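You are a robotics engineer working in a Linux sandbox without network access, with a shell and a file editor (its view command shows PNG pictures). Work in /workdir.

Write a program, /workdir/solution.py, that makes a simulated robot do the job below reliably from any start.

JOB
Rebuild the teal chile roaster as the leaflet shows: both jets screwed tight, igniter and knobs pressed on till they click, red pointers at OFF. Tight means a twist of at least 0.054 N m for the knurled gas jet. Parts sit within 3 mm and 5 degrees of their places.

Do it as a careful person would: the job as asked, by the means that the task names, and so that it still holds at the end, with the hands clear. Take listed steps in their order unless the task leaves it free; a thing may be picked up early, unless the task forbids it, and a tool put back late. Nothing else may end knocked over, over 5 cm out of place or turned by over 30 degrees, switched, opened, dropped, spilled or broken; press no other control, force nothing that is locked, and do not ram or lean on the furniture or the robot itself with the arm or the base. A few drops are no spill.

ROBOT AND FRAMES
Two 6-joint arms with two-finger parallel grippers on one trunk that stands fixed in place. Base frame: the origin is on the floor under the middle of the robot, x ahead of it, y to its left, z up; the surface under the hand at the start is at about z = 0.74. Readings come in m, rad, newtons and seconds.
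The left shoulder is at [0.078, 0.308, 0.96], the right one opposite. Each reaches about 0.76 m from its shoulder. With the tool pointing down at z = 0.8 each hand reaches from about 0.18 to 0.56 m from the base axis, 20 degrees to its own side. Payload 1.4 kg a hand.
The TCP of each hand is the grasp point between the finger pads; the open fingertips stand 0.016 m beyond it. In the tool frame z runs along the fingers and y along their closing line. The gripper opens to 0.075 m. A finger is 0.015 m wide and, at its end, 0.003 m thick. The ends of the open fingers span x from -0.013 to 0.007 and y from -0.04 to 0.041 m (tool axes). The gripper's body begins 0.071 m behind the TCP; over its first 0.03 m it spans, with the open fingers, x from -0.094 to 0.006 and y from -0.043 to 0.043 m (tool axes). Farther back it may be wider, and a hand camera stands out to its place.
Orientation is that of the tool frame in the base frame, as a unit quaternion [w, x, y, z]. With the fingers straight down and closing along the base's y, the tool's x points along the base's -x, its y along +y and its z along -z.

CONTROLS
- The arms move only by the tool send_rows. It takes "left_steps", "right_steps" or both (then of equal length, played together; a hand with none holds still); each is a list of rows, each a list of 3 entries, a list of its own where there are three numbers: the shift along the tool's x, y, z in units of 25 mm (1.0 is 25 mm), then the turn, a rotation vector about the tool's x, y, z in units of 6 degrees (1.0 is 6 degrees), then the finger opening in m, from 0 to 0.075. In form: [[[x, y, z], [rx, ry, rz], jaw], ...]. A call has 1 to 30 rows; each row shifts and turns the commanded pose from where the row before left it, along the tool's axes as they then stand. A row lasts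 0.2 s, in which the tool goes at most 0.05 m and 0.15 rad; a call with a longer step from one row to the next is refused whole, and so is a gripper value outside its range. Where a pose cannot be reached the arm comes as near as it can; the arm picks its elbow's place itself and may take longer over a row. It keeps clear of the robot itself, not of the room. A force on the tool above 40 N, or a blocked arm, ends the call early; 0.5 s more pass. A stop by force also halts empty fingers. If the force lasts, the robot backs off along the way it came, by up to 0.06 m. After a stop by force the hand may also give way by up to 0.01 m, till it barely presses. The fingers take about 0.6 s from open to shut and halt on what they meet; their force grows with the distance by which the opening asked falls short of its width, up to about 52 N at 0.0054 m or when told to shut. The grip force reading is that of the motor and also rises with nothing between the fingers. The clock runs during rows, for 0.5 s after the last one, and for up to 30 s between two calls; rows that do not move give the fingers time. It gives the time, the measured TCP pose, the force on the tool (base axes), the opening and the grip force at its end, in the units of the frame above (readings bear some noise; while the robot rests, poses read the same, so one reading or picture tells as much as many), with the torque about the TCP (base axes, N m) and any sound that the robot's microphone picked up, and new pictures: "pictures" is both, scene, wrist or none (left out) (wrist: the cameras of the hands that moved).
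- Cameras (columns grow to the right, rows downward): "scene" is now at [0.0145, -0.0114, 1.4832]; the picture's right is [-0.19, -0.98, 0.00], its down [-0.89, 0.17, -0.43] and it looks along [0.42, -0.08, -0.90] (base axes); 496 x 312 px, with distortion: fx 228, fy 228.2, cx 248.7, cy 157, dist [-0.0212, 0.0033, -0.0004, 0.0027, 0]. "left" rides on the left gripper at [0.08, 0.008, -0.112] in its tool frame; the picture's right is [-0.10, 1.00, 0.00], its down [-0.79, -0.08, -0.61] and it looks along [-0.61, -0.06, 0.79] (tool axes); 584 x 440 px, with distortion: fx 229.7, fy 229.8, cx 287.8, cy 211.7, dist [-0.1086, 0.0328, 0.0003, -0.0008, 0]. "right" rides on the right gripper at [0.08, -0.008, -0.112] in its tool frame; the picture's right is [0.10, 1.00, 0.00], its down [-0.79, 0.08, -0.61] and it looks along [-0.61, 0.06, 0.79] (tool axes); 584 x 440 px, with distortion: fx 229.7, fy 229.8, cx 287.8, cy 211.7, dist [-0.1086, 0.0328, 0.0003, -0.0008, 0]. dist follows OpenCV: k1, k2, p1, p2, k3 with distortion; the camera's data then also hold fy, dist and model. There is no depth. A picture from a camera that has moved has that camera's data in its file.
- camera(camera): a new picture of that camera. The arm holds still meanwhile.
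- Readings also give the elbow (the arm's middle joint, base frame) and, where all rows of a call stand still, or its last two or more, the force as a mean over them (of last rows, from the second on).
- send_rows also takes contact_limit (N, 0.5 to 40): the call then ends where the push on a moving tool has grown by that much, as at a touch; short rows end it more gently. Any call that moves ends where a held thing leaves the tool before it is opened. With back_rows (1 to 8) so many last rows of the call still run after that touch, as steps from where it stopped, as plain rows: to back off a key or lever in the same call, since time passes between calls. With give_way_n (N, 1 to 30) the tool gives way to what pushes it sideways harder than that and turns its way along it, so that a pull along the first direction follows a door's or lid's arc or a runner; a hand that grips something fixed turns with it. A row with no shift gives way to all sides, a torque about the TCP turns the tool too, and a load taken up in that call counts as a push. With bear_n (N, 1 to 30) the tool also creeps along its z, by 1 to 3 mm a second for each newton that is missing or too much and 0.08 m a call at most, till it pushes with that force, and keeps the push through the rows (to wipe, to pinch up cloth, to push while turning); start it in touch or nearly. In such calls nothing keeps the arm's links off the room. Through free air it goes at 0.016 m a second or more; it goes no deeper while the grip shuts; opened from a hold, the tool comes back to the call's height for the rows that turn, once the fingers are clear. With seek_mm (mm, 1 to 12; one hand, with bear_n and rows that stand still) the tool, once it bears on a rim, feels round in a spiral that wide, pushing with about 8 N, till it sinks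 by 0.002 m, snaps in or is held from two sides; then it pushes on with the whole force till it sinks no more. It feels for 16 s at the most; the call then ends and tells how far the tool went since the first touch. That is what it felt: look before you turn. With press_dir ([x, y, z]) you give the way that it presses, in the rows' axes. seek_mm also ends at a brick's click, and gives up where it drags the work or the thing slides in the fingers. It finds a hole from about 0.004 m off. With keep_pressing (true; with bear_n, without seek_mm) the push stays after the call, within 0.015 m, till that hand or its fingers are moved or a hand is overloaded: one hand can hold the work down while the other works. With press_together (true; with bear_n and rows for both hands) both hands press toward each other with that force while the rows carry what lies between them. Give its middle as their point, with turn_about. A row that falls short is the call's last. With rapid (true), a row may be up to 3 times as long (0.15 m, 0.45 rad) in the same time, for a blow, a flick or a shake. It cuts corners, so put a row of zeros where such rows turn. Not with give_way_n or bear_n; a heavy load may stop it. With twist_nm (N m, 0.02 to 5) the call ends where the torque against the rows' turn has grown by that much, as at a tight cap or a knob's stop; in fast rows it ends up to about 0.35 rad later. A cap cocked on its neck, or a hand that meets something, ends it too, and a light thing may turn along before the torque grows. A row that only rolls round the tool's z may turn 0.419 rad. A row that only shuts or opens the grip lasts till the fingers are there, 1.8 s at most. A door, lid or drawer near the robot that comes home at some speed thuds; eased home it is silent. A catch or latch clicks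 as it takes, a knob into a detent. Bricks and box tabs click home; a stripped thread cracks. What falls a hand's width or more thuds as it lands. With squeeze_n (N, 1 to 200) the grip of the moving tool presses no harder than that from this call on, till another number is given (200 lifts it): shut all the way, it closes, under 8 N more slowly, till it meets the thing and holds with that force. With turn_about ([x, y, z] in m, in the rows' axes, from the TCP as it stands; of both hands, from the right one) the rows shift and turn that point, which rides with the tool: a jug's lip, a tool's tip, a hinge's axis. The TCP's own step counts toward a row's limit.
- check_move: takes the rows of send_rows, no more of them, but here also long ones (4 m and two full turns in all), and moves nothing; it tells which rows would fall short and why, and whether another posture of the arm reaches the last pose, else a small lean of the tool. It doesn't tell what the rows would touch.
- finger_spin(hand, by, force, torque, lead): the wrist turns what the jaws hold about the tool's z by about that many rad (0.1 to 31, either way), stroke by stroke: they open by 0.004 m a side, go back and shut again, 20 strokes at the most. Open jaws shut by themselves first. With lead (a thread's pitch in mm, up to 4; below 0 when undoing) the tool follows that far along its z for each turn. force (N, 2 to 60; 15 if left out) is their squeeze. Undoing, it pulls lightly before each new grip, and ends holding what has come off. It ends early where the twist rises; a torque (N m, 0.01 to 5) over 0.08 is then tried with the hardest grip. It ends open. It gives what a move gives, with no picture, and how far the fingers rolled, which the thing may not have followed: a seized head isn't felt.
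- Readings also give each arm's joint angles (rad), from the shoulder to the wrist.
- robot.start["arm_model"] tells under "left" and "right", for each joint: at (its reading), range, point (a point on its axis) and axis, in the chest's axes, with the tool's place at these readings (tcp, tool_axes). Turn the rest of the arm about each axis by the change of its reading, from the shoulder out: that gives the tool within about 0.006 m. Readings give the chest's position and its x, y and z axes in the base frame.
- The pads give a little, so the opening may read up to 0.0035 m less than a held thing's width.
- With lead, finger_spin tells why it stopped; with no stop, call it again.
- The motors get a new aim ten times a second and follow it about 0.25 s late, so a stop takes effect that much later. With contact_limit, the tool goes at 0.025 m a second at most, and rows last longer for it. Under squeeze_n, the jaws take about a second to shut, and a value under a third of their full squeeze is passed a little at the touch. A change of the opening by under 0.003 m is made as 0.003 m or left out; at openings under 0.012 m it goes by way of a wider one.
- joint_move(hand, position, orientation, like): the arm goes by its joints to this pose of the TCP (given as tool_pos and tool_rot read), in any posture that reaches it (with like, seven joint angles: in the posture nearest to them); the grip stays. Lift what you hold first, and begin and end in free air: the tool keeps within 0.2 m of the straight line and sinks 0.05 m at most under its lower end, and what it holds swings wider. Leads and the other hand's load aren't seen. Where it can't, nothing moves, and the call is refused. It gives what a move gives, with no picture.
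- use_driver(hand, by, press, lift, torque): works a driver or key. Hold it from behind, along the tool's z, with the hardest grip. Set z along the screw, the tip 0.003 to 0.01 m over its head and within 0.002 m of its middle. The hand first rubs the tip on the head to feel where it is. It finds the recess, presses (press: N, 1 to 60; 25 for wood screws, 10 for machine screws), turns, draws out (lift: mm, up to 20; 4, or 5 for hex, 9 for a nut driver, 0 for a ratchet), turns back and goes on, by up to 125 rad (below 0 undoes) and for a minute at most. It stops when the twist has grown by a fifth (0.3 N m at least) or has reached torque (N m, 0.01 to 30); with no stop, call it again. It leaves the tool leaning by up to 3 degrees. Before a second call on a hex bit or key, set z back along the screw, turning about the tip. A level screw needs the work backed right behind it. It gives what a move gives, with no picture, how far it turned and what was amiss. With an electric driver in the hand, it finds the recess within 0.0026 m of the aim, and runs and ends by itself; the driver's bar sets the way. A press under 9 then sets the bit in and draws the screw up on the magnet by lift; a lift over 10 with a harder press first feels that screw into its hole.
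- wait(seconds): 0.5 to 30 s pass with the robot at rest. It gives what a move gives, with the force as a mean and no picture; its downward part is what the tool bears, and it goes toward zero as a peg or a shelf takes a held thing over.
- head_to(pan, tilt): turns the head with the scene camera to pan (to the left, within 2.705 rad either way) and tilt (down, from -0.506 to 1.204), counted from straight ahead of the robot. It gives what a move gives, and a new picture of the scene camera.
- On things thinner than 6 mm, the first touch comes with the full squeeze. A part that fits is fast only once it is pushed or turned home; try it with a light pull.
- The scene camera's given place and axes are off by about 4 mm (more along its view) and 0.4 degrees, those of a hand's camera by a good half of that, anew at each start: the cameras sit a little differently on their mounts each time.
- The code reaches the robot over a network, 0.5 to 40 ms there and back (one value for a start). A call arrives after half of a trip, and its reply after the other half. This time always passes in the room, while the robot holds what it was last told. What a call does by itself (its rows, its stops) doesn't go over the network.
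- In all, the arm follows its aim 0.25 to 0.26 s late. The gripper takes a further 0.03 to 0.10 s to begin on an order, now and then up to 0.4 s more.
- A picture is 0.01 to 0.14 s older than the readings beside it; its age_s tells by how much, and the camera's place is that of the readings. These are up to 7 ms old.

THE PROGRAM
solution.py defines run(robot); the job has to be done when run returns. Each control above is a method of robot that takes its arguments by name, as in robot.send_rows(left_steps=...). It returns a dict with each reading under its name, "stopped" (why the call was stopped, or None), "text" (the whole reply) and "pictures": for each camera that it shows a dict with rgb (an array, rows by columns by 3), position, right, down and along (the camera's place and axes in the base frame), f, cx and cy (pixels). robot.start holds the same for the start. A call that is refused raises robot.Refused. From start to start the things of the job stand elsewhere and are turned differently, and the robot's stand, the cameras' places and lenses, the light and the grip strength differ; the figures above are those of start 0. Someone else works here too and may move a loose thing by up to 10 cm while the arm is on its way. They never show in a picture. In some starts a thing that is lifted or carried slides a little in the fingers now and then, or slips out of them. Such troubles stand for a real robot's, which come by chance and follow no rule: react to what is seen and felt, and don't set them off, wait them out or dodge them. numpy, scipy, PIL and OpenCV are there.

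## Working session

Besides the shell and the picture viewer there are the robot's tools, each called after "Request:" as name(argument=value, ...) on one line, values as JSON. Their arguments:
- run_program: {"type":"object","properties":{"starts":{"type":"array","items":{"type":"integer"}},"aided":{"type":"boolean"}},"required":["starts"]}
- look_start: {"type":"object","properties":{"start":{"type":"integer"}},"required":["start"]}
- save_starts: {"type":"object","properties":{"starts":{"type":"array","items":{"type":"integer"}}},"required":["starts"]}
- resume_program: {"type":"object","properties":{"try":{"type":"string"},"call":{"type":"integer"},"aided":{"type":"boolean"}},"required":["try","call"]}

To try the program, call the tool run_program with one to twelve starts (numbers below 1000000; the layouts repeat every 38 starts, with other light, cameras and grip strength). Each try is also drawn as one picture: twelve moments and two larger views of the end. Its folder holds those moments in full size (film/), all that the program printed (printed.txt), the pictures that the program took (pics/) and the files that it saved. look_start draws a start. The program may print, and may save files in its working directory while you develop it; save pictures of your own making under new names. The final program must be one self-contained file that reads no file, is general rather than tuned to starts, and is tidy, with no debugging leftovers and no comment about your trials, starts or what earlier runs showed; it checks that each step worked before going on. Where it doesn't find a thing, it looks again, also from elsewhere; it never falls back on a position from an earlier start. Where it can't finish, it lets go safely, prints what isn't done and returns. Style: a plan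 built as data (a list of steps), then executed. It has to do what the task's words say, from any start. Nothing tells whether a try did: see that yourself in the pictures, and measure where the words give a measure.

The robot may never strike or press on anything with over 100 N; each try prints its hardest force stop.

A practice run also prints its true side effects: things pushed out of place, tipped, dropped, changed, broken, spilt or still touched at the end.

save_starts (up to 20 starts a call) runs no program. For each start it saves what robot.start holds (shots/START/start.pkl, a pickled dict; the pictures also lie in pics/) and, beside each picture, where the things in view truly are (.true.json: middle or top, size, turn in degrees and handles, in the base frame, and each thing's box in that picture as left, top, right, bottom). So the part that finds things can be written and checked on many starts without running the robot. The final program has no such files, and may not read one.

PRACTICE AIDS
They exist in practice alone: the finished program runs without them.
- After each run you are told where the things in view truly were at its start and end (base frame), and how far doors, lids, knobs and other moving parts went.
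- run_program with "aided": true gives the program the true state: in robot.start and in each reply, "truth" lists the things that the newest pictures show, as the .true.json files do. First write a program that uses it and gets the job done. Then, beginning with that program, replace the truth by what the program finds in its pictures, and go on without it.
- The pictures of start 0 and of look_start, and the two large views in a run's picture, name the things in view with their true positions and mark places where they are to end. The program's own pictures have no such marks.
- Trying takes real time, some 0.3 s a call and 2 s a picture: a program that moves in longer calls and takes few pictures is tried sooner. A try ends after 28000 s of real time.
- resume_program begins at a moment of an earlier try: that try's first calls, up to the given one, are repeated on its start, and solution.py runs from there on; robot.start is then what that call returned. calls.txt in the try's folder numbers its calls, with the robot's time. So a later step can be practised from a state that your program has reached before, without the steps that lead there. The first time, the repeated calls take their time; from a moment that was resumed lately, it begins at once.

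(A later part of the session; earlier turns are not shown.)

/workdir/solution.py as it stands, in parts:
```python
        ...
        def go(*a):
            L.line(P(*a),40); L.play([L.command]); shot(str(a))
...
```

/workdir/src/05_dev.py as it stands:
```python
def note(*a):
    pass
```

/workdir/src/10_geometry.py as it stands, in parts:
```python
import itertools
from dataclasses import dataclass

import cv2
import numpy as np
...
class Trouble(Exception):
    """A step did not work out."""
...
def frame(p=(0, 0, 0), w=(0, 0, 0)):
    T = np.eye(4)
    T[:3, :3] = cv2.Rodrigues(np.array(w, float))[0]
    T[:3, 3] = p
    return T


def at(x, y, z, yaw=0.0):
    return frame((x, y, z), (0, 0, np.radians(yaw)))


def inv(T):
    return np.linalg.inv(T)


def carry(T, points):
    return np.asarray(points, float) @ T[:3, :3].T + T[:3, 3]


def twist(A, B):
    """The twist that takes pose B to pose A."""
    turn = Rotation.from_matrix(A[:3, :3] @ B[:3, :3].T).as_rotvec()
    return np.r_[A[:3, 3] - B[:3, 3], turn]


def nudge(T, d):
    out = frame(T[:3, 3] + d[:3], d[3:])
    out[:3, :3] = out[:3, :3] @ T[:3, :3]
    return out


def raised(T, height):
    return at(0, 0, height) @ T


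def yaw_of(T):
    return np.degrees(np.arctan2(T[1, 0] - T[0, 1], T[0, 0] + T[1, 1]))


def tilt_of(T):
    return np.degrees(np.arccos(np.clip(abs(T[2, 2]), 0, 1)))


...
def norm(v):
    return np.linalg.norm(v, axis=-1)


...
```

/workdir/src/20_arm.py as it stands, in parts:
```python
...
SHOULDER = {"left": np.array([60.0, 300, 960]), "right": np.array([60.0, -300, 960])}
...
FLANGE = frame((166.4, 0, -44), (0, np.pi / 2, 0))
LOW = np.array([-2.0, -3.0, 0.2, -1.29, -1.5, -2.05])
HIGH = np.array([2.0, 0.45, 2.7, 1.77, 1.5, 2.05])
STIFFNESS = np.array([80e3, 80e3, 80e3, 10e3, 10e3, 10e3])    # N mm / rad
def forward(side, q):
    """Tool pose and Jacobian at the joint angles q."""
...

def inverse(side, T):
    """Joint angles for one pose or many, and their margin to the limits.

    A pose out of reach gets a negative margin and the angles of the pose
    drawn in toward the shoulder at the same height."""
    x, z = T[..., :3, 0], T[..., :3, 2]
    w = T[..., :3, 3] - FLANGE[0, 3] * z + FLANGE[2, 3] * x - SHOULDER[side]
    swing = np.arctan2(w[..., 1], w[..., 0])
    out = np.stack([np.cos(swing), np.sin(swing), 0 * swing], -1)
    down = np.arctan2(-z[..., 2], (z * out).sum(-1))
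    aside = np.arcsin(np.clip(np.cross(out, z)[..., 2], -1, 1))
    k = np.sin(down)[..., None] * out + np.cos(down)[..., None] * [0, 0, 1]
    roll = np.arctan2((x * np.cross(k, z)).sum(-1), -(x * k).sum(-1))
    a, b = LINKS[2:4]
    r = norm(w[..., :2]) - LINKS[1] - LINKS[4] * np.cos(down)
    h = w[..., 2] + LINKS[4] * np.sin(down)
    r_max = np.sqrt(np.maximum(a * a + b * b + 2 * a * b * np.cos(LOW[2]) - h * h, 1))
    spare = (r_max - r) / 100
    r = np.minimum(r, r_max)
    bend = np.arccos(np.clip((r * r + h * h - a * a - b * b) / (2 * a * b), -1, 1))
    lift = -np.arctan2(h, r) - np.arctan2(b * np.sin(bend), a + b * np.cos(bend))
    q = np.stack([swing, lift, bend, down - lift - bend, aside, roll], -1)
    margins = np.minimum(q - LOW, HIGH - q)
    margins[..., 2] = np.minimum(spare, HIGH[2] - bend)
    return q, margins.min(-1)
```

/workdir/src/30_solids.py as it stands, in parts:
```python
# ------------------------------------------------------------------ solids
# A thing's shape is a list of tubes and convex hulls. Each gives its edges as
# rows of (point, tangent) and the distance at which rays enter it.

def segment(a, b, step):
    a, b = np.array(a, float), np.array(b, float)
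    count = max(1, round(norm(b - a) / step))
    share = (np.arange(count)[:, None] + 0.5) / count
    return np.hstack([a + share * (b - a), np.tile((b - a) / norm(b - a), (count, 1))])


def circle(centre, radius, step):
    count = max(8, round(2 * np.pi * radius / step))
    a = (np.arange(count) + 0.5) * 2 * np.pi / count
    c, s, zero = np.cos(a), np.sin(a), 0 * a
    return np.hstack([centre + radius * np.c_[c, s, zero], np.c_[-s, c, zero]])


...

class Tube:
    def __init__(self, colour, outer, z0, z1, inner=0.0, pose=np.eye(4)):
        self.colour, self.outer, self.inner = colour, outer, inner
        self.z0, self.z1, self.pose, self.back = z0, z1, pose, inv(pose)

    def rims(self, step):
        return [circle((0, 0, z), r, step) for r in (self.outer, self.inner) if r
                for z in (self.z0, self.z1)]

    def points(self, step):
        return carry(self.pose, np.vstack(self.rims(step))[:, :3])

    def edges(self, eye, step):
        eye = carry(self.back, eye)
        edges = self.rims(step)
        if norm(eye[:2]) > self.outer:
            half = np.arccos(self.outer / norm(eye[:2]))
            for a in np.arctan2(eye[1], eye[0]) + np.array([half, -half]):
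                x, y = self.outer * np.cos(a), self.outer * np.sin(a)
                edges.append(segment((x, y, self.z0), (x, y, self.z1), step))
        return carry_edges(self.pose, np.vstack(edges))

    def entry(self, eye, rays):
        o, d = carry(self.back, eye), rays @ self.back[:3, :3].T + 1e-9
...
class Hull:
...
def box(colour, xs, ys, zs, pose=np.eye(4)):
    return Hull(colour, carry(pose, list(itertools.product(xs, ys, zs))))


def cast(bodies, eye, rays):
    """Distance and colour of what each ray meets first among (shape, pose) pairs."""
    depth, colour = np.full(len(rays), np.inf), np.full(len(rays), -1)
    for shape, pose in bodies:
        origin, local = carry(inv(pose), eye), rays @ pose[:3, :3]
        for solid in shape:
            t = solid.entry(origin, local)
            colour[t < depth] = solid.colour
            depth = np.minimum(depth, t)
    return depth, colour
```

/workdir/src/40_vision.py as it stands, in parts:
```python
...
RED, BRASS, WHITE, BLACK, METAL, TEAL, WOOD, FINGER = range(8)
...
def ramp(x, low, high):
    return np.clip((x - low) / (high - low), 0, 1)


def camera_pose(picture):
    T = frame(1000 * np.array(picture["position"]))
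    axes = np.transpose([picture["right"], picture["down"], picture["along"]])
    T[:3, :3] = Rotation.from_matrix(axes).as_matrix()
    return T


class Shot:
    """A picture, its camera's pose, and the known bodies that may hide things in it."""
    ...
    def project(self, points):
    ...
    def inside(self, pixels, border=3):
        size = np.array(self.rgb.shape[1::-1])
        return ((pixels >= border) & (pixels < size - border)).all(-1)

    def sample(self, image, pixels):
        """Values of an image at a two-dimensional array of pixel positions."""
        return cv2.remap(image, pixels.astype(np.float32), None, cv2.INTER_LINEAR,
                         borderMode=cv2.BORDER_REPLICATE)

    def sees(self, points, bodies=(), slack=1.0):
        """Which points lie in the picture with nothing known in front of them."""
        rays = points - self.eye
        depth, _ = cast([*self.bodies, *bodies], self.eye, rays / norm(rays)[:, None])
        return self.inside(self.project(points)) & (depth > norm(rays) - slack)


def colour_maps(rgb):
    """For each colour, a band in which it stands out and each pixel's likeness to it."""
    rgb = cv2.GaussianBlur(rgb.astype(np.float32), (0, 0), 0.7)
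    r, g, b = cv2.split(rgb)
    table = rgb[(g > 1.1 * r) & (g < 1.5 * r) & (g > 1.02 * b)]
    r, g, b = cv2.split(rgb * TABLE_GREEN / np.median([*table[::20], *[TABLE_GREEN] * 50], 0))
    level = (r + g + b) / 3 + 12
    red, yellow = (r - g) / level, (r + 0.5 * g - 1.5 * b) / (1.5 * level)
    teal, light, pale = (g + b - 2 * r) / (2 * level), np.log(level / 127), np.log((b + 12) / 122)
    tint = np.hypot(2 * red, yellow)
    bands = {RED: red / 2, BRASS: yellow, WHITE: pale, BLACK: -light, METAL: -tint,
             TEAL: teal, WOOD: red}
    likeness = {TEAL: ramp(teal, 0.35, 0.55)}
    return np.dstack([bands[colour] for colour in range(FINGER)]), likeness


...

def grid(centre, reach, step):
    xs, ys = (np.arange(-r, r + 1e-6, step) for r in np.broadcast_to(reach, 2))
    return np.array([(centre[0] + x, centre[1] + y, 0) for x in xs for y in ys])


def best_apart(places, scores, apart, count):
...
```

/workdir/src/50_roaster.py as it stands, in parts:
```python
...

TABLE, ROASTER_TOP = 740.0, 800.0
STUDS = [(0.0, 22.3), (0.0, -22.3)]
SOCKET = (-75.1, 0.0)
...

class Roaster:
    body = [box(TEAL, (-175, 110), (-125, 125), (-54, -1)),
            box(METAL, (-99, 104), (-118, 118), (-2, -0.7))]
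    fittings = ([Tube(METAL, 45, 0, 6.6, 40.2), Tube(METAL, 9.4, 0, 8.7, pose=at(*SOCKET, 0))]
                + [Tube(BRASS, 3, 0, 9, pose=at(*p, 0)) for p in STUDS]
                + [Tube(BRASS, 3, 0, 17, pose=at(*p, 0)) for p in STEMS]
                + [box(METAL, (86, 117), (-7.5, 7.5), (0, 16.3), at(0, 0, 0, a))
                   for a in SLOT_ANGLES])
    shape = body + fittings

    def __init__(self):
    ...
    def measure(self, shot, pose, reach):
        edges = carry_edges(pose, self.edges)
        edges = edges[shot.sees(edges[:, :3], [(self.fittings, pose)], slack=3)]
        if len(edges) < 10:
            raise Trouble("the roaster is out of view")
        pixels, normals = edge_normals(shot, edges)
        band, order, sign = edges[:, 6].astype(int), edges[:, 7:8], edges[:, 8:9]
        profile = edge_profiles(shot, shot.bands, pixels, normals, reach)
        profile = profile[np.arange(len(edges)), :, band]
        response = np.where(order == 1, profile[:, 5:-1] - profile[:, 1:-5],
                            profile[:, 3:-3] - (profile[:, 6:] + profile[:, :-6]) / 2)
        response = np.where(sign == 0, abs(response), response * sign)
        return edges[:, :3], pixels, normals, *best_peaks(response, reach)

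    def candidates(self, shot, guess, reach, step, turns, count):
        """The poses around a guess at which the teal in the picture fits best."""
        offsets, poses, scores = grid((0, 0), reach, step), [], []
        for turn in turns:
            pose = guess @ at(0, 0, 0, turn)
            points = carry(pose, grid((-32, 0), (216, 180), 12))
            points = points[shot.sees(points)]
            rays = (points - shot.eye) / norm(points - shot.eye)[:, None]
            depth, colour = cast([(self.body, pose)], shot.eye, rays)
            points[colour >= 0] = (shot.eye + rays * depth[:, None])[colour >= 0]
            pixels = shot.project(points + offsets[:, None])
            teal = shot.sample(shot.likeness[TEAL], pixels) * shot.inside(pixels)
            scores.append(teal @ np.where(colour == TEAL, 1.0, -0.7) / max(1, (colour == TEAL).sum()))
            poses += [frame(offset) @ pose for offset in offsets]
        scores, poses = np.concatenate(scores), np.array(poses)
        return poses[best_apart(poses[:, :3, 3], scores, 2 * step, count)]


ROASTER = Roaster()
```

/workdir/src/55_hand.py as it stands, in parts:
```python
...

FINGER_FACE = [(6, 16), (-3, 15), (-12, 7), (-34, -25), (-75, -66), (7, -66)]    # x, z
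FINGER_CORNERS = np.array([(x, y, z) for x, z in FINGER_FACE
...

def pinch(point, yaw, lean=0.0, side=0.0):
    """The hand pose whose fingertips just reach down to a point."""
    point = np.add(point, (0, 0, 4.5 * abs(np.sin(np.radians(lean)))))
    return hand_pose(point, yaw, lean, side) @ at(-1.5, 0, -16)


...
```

View /workdir/v/a.png

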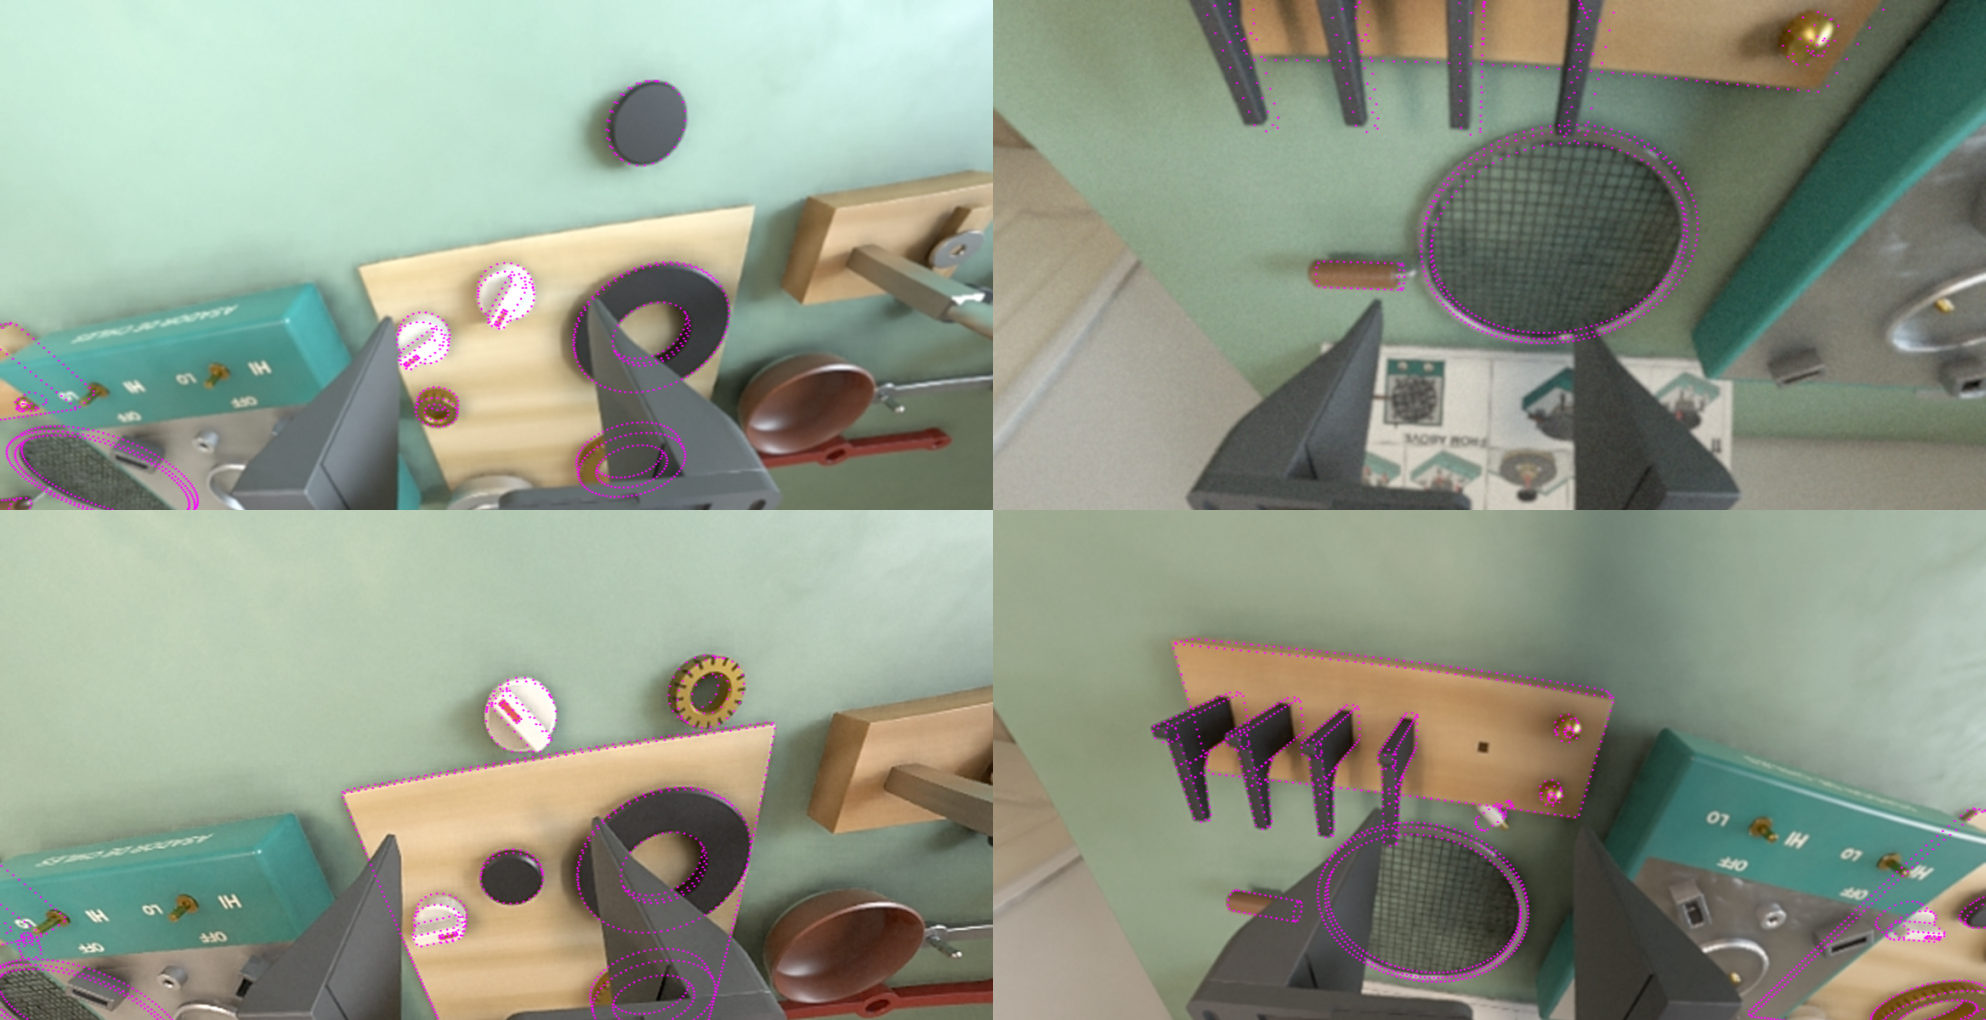

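```bash
cd /workdir; python - <<'E'
p='src/10_geometry.py'; s=open(p).read()
s=s.replace('''    return np.asarray(points, float) @ T[:3, :3].T + T[:3, 3]
''','''    """Points as one pose, or each of many, carries them."""
    if T.ndim > 2:
        return points @ T[..., :3, :3].swapaxes(-1, -2) + T[..., None, :3, 3]
    return np.asarray(points, float) @ T[:3, :3].T + T[:3, 3]
''')
s=s.replace('''    out = frame(T[:3, 3] + d[:3], d[3:])
    out[:3, :3] = out[:3, :3] @ T[:3, :3]
    return out
''','''    out = frame(w=d[3:]) @ T
    out[..., :3, 3] = T[..., :3, 3] + d[:3]
    return out
''')
s=s.replace('abs(T[2, 2])','abs(T[..., 2, 2])')
open(p,'w').write(s)

p='src/20_arm.py'; s=open(p).read()
s=s.replace('LOW = np.array([-2.0, -3.0, 0.2,','LOW = np.array([-2.0, -3.0, 0.25,')
s=s.replace('''def inverse(side, T):
    """Joint angles for one pose or many, and their margin to the limits.

    A pose out of reach gets a negative margin and the angles of the pose
    drawn in toward the shoulder at the same height."""''','''def inverse(side, T, least_bend=0.0):
    """Joint angles for one pose or many.

    A pose that would stretch the elbow beyond least_bend is drawn in toward
    the shoulder at the same height."""''')
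a=s.index('    r_max = np.sqrt')
s=s[:a]+'''    r = np.minimum(r, np.sqrt(np.maximum(a * a + b * b + 2 * a * b * np.cos(least_bend) - h * h, 1)))
    bend = np.arccos(np.clip((r * r + h * h - a * a - b * b) / (2 * a * b), -1, 1))
    lift = -np.arctan2(h, r) - np.arctan2(b * np.sin(bend), a + b * np.cos(bend))
    return np.stack([swing, lift, bend, down - lift - bend, aside, roll], -1)


'''
open(p,'w').write(s)

p='src/30_solids.py'; s=open(p).read()
s=s.replace('''# A thing's shape is a list of tubes and convex hulls. Each gives its edges as
# rows of (point, tangent) and the distance at which rays enter it.''','''# A shape is a list of tubes and convex hulls, and a body is a shape and its pose.
# Each solid gives its edges as rows of (point, tangent), points on its surface
# and in its core, its footprint, and the distance at which rays enter it.''')
s=s.replace('''    def edges(self, eye, step):
        eye = carry(self.back, eye)''','''    def core(self):
        radius = (self.outer + self.inner) / 2
        heights = np.interp([0.25, 0.5, 0.75], (0, 1), (self.z0, self.z1))
        return carry(self.pose, np.vstack([circle((0, 0, z), radius, 10) for z in heights])[:, :3])

    def footprint(self, pose):
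        """The outline from above, and that of the hole if there is one."""
        rims = [carry(pose @ self.pose, rim[:, :3]) for rim in self.rims(3)]
        return [shadow(np.vstack(rims[:2]))] + rims[3:]

    def edges(self, eye, step):
        eye = carry(self.back, eye)''')
s=s.replace('''class Tube:
    def __init__''','''def shadow(points):
    return points[ConvexHull(points[:, :2]).vertices]


class Tube:
    def __init__''')
s=s.replace('''    def points(self, step):
        return np.vstack([self.corners, self.edges(None, step)[:, :3]])
''','''    def points(self, step):
        lines = [segment(a, b, step)[:, :3] for a, b in itertools.combinations(self.corners, 2)
                 if (self.planes @ np.r_[(a + b) / 2, 1]).max() > -0.01]
        points = np.vstack([self.corners, *lines])
        _, kept = np.unique((points / step).round(), axis=0, return_index=True)
        return np.vstack([self.corners, points[kept]])

    def core(self):
        middle = self.corners.mean(0)
        return np.vstack([middle + share * (self.corners - middle) for share in (0.2, 0.6)])

    def footprint(self, pose):
        return [shadow(carry(pose, self.corners))]
''')
s=s.replace('''def cast(bodies, eye, rays):
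    """Distance and colour of what each ray meets first among (shape, pose) pairs."""''','''def points_on(shape, step):
    return np.vstack([solid.points(step) for solid in shape])


def cast(bodies, eye, rays):
    """Distance and colour of what each ray meets first among these bodies."""''')
s=s.rstrip()+'''


def paint(image, outlines, value, corner, step=1.0):
    """Fill a footprint in an image whose rows run along x and columns along y."""
    cells = [((points[:, :2] - corner) / step * 16)[:, ::-1].round().astype(np.int32)
             for points in outlines]
    return cv2.fillPoly(image, cells, value, shift=4)


TABLE = 740.0


class Relief:
    """The height of everything known, on a grid of one mm."""

    CORNER, SIZE = np.array([0, -800]), np.array([1000, 1600])

    def __init__(self, bodies):
        self.maps = {0: np.full(self.SIZE, TABLE, np.float32)}
        layers = [(carry(pose, solid.points(30))[:, 2].max(), solid.footprint(pose))
                  for shape, pose in bodies for solid in shape]
        for top, outlines in sorted(layers, key=lambda layer: layer[0]):
            paint(self.maps[0], outlines, max(TABLE, top), self.CORNER)

    def height(self, points, margin=0):
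        """The greatest height within a margin around each point."""
        if margin not in self.maps:
            kernel = cv2.getStructuringElement(cv2.MORPH_ELLIPSE if margin < 10 else cv2.MORPH_RECT,
                                               (2 * margin + 1,) * 2)
            self.maps[margin] = cv2.dilate(self.maps[0], kernel)
        cells = np.clip(points[..., :2] - self.CORNER + 0.5, 0, self.SIZE - 1).astype(int)
        return self.maps[margin][cells[..., 0], cells[..., 1]]

    def clearance(self, poses, points, margin):
        """By how much the points stay above everything, at one pose or at each of many."""
        points = carry(poses, points)
        return (points[..., 2] - self.height(points, margin)).min(-1)


'''
open(p,'w').write(s)

p='src/40_vision.py'; s=open(p).read()
s=s.replace('''    likeness = {TEAL: ramp(teal, 0.35, 0.55)}
''','''    grey = ramp(red, -0.125, -0.07) * ramp(tint, 0.42, 0.28)
    likeness = {RED: ramp(red, 0.3, 0.6), BRASS: ramp(yellow, 0.52, 0.68),
                WHITE: grey * ramp(light, -0.5, -0.1), BLACK: grey * ramp(light, -0.3, -0.6),
                METAL: grey * ramp(light, -0.9, -0.5), TEAL: ramp(teal, 0.35, 0.55),
                WOOD: ramp(red, 0.03, 0.12)}
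''')
s=s.replace('''    def sees(self, points, bodies=(), slack=1.0):
        """Which points lie in the picture with nothing known in front of them."""
        rays = points - self.eye
        depth, _ = cast([*self.bodies, *bodies], self.eye, rays / norm(rays)[:, None])
        return self.inside(self.project(points)) & (depth > norm(rays) - slack)
''','''    def sees(self, points, shape=(), pose=np.eye(4), slack=1.0):
        """Which points lie in the picture, hidden neither by this body nor by another."""
        bodies = [body for body in self.bodies if body[0] is not shape] + [(shape, pose)]
        rays = points - self.eye
        depth, _ = cast(bodies, self.eye, rays / norm(rays)[:, None])
        return self.inside(self.project(points)) & (depth > norm(rays) - slack)

    @cached_property
    def unhidden(self):
        """An image that is 1 where the hand is out of the way."""
        pixels = np.mgrid[2:self.rgb.shape[1]:4, 2:self.rgb.shape[0]:4].T
        _, colour = cast(self.bodies[:1], self.eye, self.rays(pixels))
        free = cv2.erode(np.float32(colour != FINGER).reshape(pixels.shape[:2]), np.ones((3, 3)))
        return cv2.resize(free, self.rgb.shape[1::-1])

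    def likeness_at(self, colour, points):
        """How like a colour a two-dimensional array of points looks, and which are in view."""
        pixels = self.project(points)
        seen = self.sample(self.unhidden, pixels) * self.inside(pixels)
        return self.sample(self.likeness[colour], pixels) * seen, seen
''')
s=s.replace('''def grid(centre, reach, step):
    xs, ys = (np.arange(-r, r + 1e-6, step) for r in np.broadcast_to(reach, 2))
    return np.array([(centre[0] + x, centre[1] + y, 0) for x in xs for y in ys])
''','''def grid(centre, reach, step):
    """Points at height zero, in rows along x and columns along y."""
    xs, ys = (np.arange(-r, r + 1e-6, step) for r in np.broadcast_to(reach, 2))
    return np.dstack(np.meshgrid(centre[0] + xs, centre[1] + ys, 0.0, indexing="ij"))
''')
open(p,'w').write(s)
p='src/05_dev.py'; open(p,'w').write('def note(*a, **k):\n    pass\n\n\n')
p='src/10_geometry.py'; s=open(p).read(); s=s.replace('from dataclasses import dataclass\n','from dataclasses import dataclass\nfrom functools import cached_property\n'); open(p,'w').write(s)

p='src/50_roaster.py'; s=open(p).read()
s=s.replace('TABLE, ROASTER_TOP = 740.0, 800.0\n','')
s=s.replace('''class Roaster:
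    body''','''class Roaster:
    name, level = "roaster", 800.0
    body''')
s=s.replace('shot.sees(edges[:, :3], [(self.fittings, pose)], slack=3)','shot.sees(edges[:, :3], self.shape, pose, slack=3)')
s=s.replace('offsets, poses, scores = grid((0, 0), reach, step), [], []','offsets, poses, scores = grid((0, 0), reach, step).reshape(-1, 3), [], []')
s=s.replace('''grid((-32, 0), (216, 180), 12))
            points = points[shot.sees(points)]''','''grid((-32, 0), (216, 180), 12).reshape(-1, 3))
            points = points[shot.sees(points, self.shape, pose, slack=40)]
            if len(points) == 0:
                raise Trouble("the roaster is out of view")''')
s=s.replace('''            pixels = shot.project(points + offsets[:, None])
            teal = shot.sample(shot.likeness[TEAL], pixels) * shot.inside(pixels)
''','''            teal, _ = shot.likeness_at(TEAL, points + offsets[:, None])
''')
open(p,'w').write(s)
E
git init -q 2>/dev/null; mv src/55_hand.py src/51_hand.py; python - <<'E'
p='/workdir/src/51_hand.py'; s=open(p).read()
a=s.index('FINGER_FACE'); b=s.index('def pinch')
s=s[:a]+'''FINGER_FACES = ([(6.5, 16), (-3, 15.5), (-12, 7), (-18, 0), (-34, -20), (6.5, -20)],    # x, z
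                [(6.5, -20), (-34, -20), (-60, -40), (-100, -57), (-100, -66), (7, -66)])
HAND_BODY = [box(FINGER, (-100, 7), (-45, 45), (-101, -66)),
             box(FINGER, (-76, -12), (-32, 32), (-200, -101))]
CAMERA_BODY = box(FINGER, (62, 100), (-26, 26), (-138, -100))


def finger_part(face, opening):
    corners = np.array([(x, opening / 2 + y, z) for x, z in face
                        for y in (0, np.interp(-z, (-16, 20, 66), (2.5, 11, 24)))])
    return [Hull(FINGER, corners * (1, sign, 1)) for sign in (1, -1)]


@cache
def hand_shape(opening):
    """The gripper in the tool frame, without its camera."""
    return [solid for face in FINGER_FACES for solid in finger_part(face, opening)] + HAND_BODY


@cache
def hand_points(opening):
    """Points on the two fingertips, and on the rest of the hand."""
    shape = hand_shape(opening)
    return points_on(shape[:2], 5), points_on(shape[2:] + [CAMERA_BODY], 18)


'''+s[b:]
open(p,'w').write(s)
p='/workdir/src/10_geometry.py'; s=open(p).read(); s=s.replace('import cached_property','import cache, cached_property'); open(p,'w').write(s)
E
cat > src/60_calibration.py <<'E'
# ------------------------------------------------------------- calibration

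LANDMARKS = (ROASTER, BOARD, STAND)


class Calibration:
    """A Kalman filter over the errors of both arms' readings and the landmarks' places.

    An arm's errors are joint offsets, a shift of its base, a shift and a turn of
    its tool, and a local rest that fades as the arm moves on."""

    LOCAL = np.r_[0.9, 0.9, 0.9, np.radians([0.4, 0.4, 0.2])]
    ARM = np.r_[np.radians([0.5, 0.5, 0.7, 3.5, 2.2, 2.8]), 4, 4, 5, 2, 2, 4, [0.007] * 3, LOCAL]
    STATES = dict(zip(("left", "right", *LANDMARKS), np.split(np.arange(51), (21, 42, 45, 48))))

    def __init__(self):
        self.state, self.covariance, self.last_q = np.zeros(51), np.zeros((51, 51)), {}
        for side in SHOULDER:
            # In the usual working posture, the base's shift makes up for the offsets.
            factors = np.eye(21)
            factors[6:9, :6] = -forward(side, np.array([0, -0.9, 1.2, 1.27, 0, 0]))[1][:3]
            factors *= self.ARM
            self.covariance[np.ix_(*[self.STATES[side]] * 2)] = factors @ factors.T

    def place(self, landmark):
        x, y, yaw = self.state[self.STATES[landmark]]
        return at(x, y, landmark.level, np.degrees(yaw))

    def put(self, landmark, pose, shift, turn):
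        """Start again from this pose of a landmark, good to so many mm and degrees."""
        states = self.STATES[landmark]
        self.state[states] = *pose[:2, 3], np.radians(yaw_of(pose))
        self.covariance[states, :] = self.covariance[:, states] = 0
        self.doubt(landmark, shift, turn)

    def doubt(self, landmark, shift, turn):
        states = self.STATES[landmark]
        self.covariance[states, states] += np.array([shift, shift, np.radians(turn)]) ** 2

    def errors(self, side):
        offsets, shift, tool, local = np.split(self.state[self.STATES[side]], (6, 9, 15))
        return offsets, frame(tool[:3], tool[3:]), local + np.r_[shift, 0, 0, 0]

    def pose(self, side, q):
        """Where the hand truly is at these readings of the joints."""
        offsets, tool, rest = self.errors(side)
        return nudge(forward(side, q + offsets)[0] @ tool, rest)

    def angles(self, side, poses, least_bend):
        offsets, tool, rest = self.errors(side)
        return inverse(side, nudge(poses, -rest) @ inv(tool), least_bend) - offsets

    def moved_to(self, side, q):
        """Let the local error fade. A nearly straight arm's readings count for little."""
        keep = np.exp(-norm(q - self.last_q.get(side, q + 9)) / 0.5)
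        local = self.STATES[side][-6:]
        self.state[local] *= keep
        self.covariance[local, :] *= keep
        self.covariance[:, local] *= keep
        size = self.LOCAL * (1 + np.array([8, 8, 8, 2, 2, 2]) * ramp(q[2], 0.85, 0.25) ** 2)
        self.covariance[local, local] += (1 - keep ** 2) * size ** 2
        self.last_q[side] = q

    def sensitivity(self, side, q, point, landmark=None):
        """How the twist by which a thing at this point seems off depends on the state."""
        T, J = forward(side, q + self.errors(side)[0])
        lever = np.eye(6)
        lever[:3, 3:] = np.cross(np.eye(3), point - T[:3, 3]).T
        H = np.zeros((6, 51))
        H[:, self.STATES[side]] = -lever @ np.hstack(
            [J, np.eye(6, 3), np.kron(np.eye(2), T[:3, :3]), np.eye(6)])
        if landmark:
            H[[0, 1, 5], self.STATES[landmark]] = 1
        return H

    def spread(self, H):
        return H @ self.covariance @ H.T + spread(0.3, 0.3, 0.1, 0.1)

    def update(self, H, seen, information):
        """Take in the twist by which a landmark seemed off its expected pose."""
        noise = inv(information + 1e-3 * inv(self.spread(H))) + spread(0.1, 0.1, 0.03, 0.03)
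        gain = self.covariance @ H.T @ inv(H @ self.covariance @ H.T + noise)
        self.state += gain @ seen
        self.covariance -= gain @ H @ self.covariance
        self.covariance = (self.covariance + self.covariance.T) / 2


E
cat > src/70_arm.py <<'E'
# ------------------------------------------------------------------ an arm

TRAVEL_HEIGHT = 845.0    # nothing of the hand or its load goes lower between two places
EASY_BEND = 0.85         # an elbow that is bent less reads badly and may stall
DITHER = np.outer([1, -0.85, 0.7, -0.55, 0.4, -0.25, 0.1, 0], [12, 16, -16, 16, 16, 16]) / 1000


class Arm:
    """Moves one arm between true poses, through its joint angles."""

    def __init__(self, robot, side, calibration):
        self.robot, self.side, self.calibration = robot, side, calibration
        self.take(robot.start)
        self.mount = inv(forward(side, self.q)[0]) @ camera_pose(robot.start["pictures"][side])
        self.lens_shift = np.zeros(3)
        self.command = self.q     # the joint angles last asked for
        self.bias = np.zeros(6)   # by how much they lead the readings at rest
        self.jaw = 75.0           # the opening asked for
        self.load, self.held, self.weight = None, np.eye(4), 0.0    # a part, its pose in the hand

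    def take(self, reply):
        read = frame(1000 * np.array(reply[self.side + "_tool_pos"]))
        w, x, y, z = reply[self.side + "_tool_rot"]
        read[:3, :3] = Rotation.from_quat([x, y, z, w]).as_matrix()
        self.reply, self.q = reply, inverse(self.side, read)
        self.width = 1000 * reply[self.side + "_width"]

    @property
    def pose(self):
        return self.calibration.pose(self.side, self.q)

    def heading(self, point):
        return np.degrees(np.arctan2(*(point - SHOULDER[self.side])[1::-1]))

    def angles(self, poses, least_bend=LOW[2]):
        return self.calibration.angles(self.side, poses, least_bend)

    def strain(self, poses):
        """A cost for each pose that grows near the arm's limits and is infinite beyond them."""
        q = self.angles(poses, 0.0)
        margin = np.minimum(q - LOW, HIGH - q).min(-1)
        bend = np.minimum(q[..., 2], inverse(self.side, poses)[..., 2])
        cost = 100 * np.maximum(0, 1.05 - bend) ** 2 + 300 * np.maximum(0, 0.22 - margin) ** 2
        return np.where((margin > 0.03) & (bend > LOW[2]), cost, np.inf)

    def aim(self, pose, force=(0, 0, 0), least_bend=LOW[2]):
        """The joint angles to ask for, for the hand to carry its load at a pose and push so."""
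        q = np.clip(self.angles(pose, least_bend), LOW, HIGH)
        lift = np.array([0, 0, self.weight])
        wrench = np.r_[lift + force, np.cross(pose[:3, :3] @ self.held[:3, 3], lift)]
        return q + self.bias + forward(self.side, q)[1].T @ wrench / STIFFNESS

    def play(self, path, **options):
        """Send one row for each set of joint angles."""
        for first in range(0, len(path), 30):
            rows, pose = [], forward(self.side, self.command)[0]
            for self.command in np.clip(path[first:first + 30], LOW - 0.03, HIGH + 0.01):
                step = inv(pose) @ forward(self.side, self.command)[0]
                pose = pose @ step
                turn = Rotation.from_matrix(step[:3, :3]).as_rotvec(degrees=True)
                rows.append([(step[:3, 3] / 25).tolist(), (turn / 6).tolist(), self.jaw / 1000])
            self.take(self.robot.send_rows(**{self.side + "_steps": rows}, **options))
            if self.reply["stopped"]:
                self.command = self.q
                raise Trouble(f"the {self.side} arm stopped: {self.reply['stopped']}")

    def paced(self, path, pace):
        """Rows through these joint angles at up to so many mm a row, easing in and out."""
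        path = np.array([self.command, *path])
        poses = [forward(self.side, q)[0] for q in path]
        steps = np.array([twist(b, a) for a, b in zip(poses, poses[1:])])
        costs = np.max([norm(steps[:, :3]), 320 * norm(steps[:, 3:]),
                        250 * abs(np.diff(path, axis=0)).max(1)], 0) / pace
        marks = np.r_[0, np.cumsum(costs + 1e-6)]
        count = int(np.ceil(marks[-1])) + 2
        speeds = np.minimum(1, np.minimum(np.arange(count), np.arange(count)[::-1]) * 0.4 + 0.3)
        times = np.cumsum(speeds) / speeds.sum() * marks[-1]
        return np.transpose([np.interp(times, marks, joint) for joint in path.T])

    def follow(self, path, pace=40.0):
        self.play(self.paced(path, pace))

    def straight(self, start, end):
        """Joint angles along a line. Where it rises, the elbow is not stretched further."""
        lower = min(start, end, key=lambda pose: pose[2, 3])
        upright = norm(twist(end, start)[:2]) < 3
        least_bend = min(EASY_BEND, self.angles(lower)[2] - 0.15) if upright else 0
        step = twist(end, start)
        count = int(max(norm(step[:3]) / 15, norm(step[3:]) / 0.06)) + 1
        return [self.aim(nudge(start, step * k / count), least_bend=max(LOW[2], least_bend))
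                for k in range(1, count + 1)]

    def line(self, pose, pace=25.0):
        self.follow(self.straight(self.pose, pose), pace)

    def outline(self):
        """Points on the hand and its load, in the tool frame."""
        load = [carry(self.held, points_on(self.load.kind.shape, 12))] if self.load else []
        return np.vstack([*hand_points(round(self.width)), *load])

    def travel(self, pose, relief):
        """Go straight up, across above everything on the way, and straight down to the pose."""
        points, floor = self.outline(), TRAVEL_HEIGHT

        def aloft(T):
            return raised(T, max(0, floor - carry(T, points)[:, 2].min()))

        def eased(T):
            return self.calibration.pose(self.side, self.angles(aloft(T), EASY_BEND))

        for floor in np.arange(floor, 1000, 12):
            q0, q1 = self.angles(eased(self.pose)), self.angles(eased(pose))
            across = np.array([eased(self.calibration.pose(self.side, q))
                               for q in np.linspace(q0, q1, int(abs(q1 - q0).max() / 0.05) + 2)])
            if relief.clearance(across, points, 22).min() > 20:
                break
        self.follow(self.straight(self.pose, aloft(self.pose)) + [self.aim(T) for T in across]
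                    + self.straight(aloft(pose), pose))

    def settle(self, pose, within=0.6, tries=4, point=(0, 0, 0)):
        """Shake the joints' friction off and correct until a point of the hand is in place."""
        for k in range(tries):
            self.play(self.aim(pose) + DITHER if k else
                      [*self.paced([self.aim(pose)], 20)[:-1], *self.aim(pose) + DITHER])
            lag = np.clip(self.angles(pose), LOW, HIGH) - self.q
            self.bias = np.clip(self.bias + (0.5 if k else 0.8) * lag, -0.08, 0.08)
            error = carry(pose, point) - carry(self.pose, point)
            if norm(error[:2]) < within and abs(error[2]) < 2 * within:
                break

    def relax(self):
        """Stop pushing and carrying, so that the arm does not spring when it lets go."""
        self.weight = 0.0
        self.follow([self.q + self.bias], 20)

    def grip(self, opening, **options):
        self.jaw = float(np.clip(opening, 0, 75))
        self.play([self.command], **options)

    def shoot(self, bodies):
        picture = self.robot.camera(camera=self.side)["pictures"][self.side]
        self.q = inverse(self.side, camera_pose(picture) @ inv(self.mount))
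        self.calibration.moved_to(self.side, self.q)
        shot = Shot(picture, None, bodies)
        self.locate(shot, bodies)
        return shot

    def locate(self, shot, bodies):
        """Give a shot the camera's pose and the bodies in view, as they are known by now."""
        hand = self.pose
        load = [(self.load.kind.shape, hand @ self.held)] if self.load else []
        shot.pose = hand @ frame(self.lens_shift) @ self.mount
        shot.bodies = [(hand_shape(round(self.width)), hand), *load, *bodies]

    def spread_at(self, point):
        """The covariance with which the camera tells the pose of a thing at this point."""
        return self.calibration.spread(self.calibration.sensitivity(self.side, self.q, point))


E
sed -i 's/shot = Shot(picture, None, bodies)/shot = Shot(picture, None)/' src/70_arm.py
```

```text
(no output)
```

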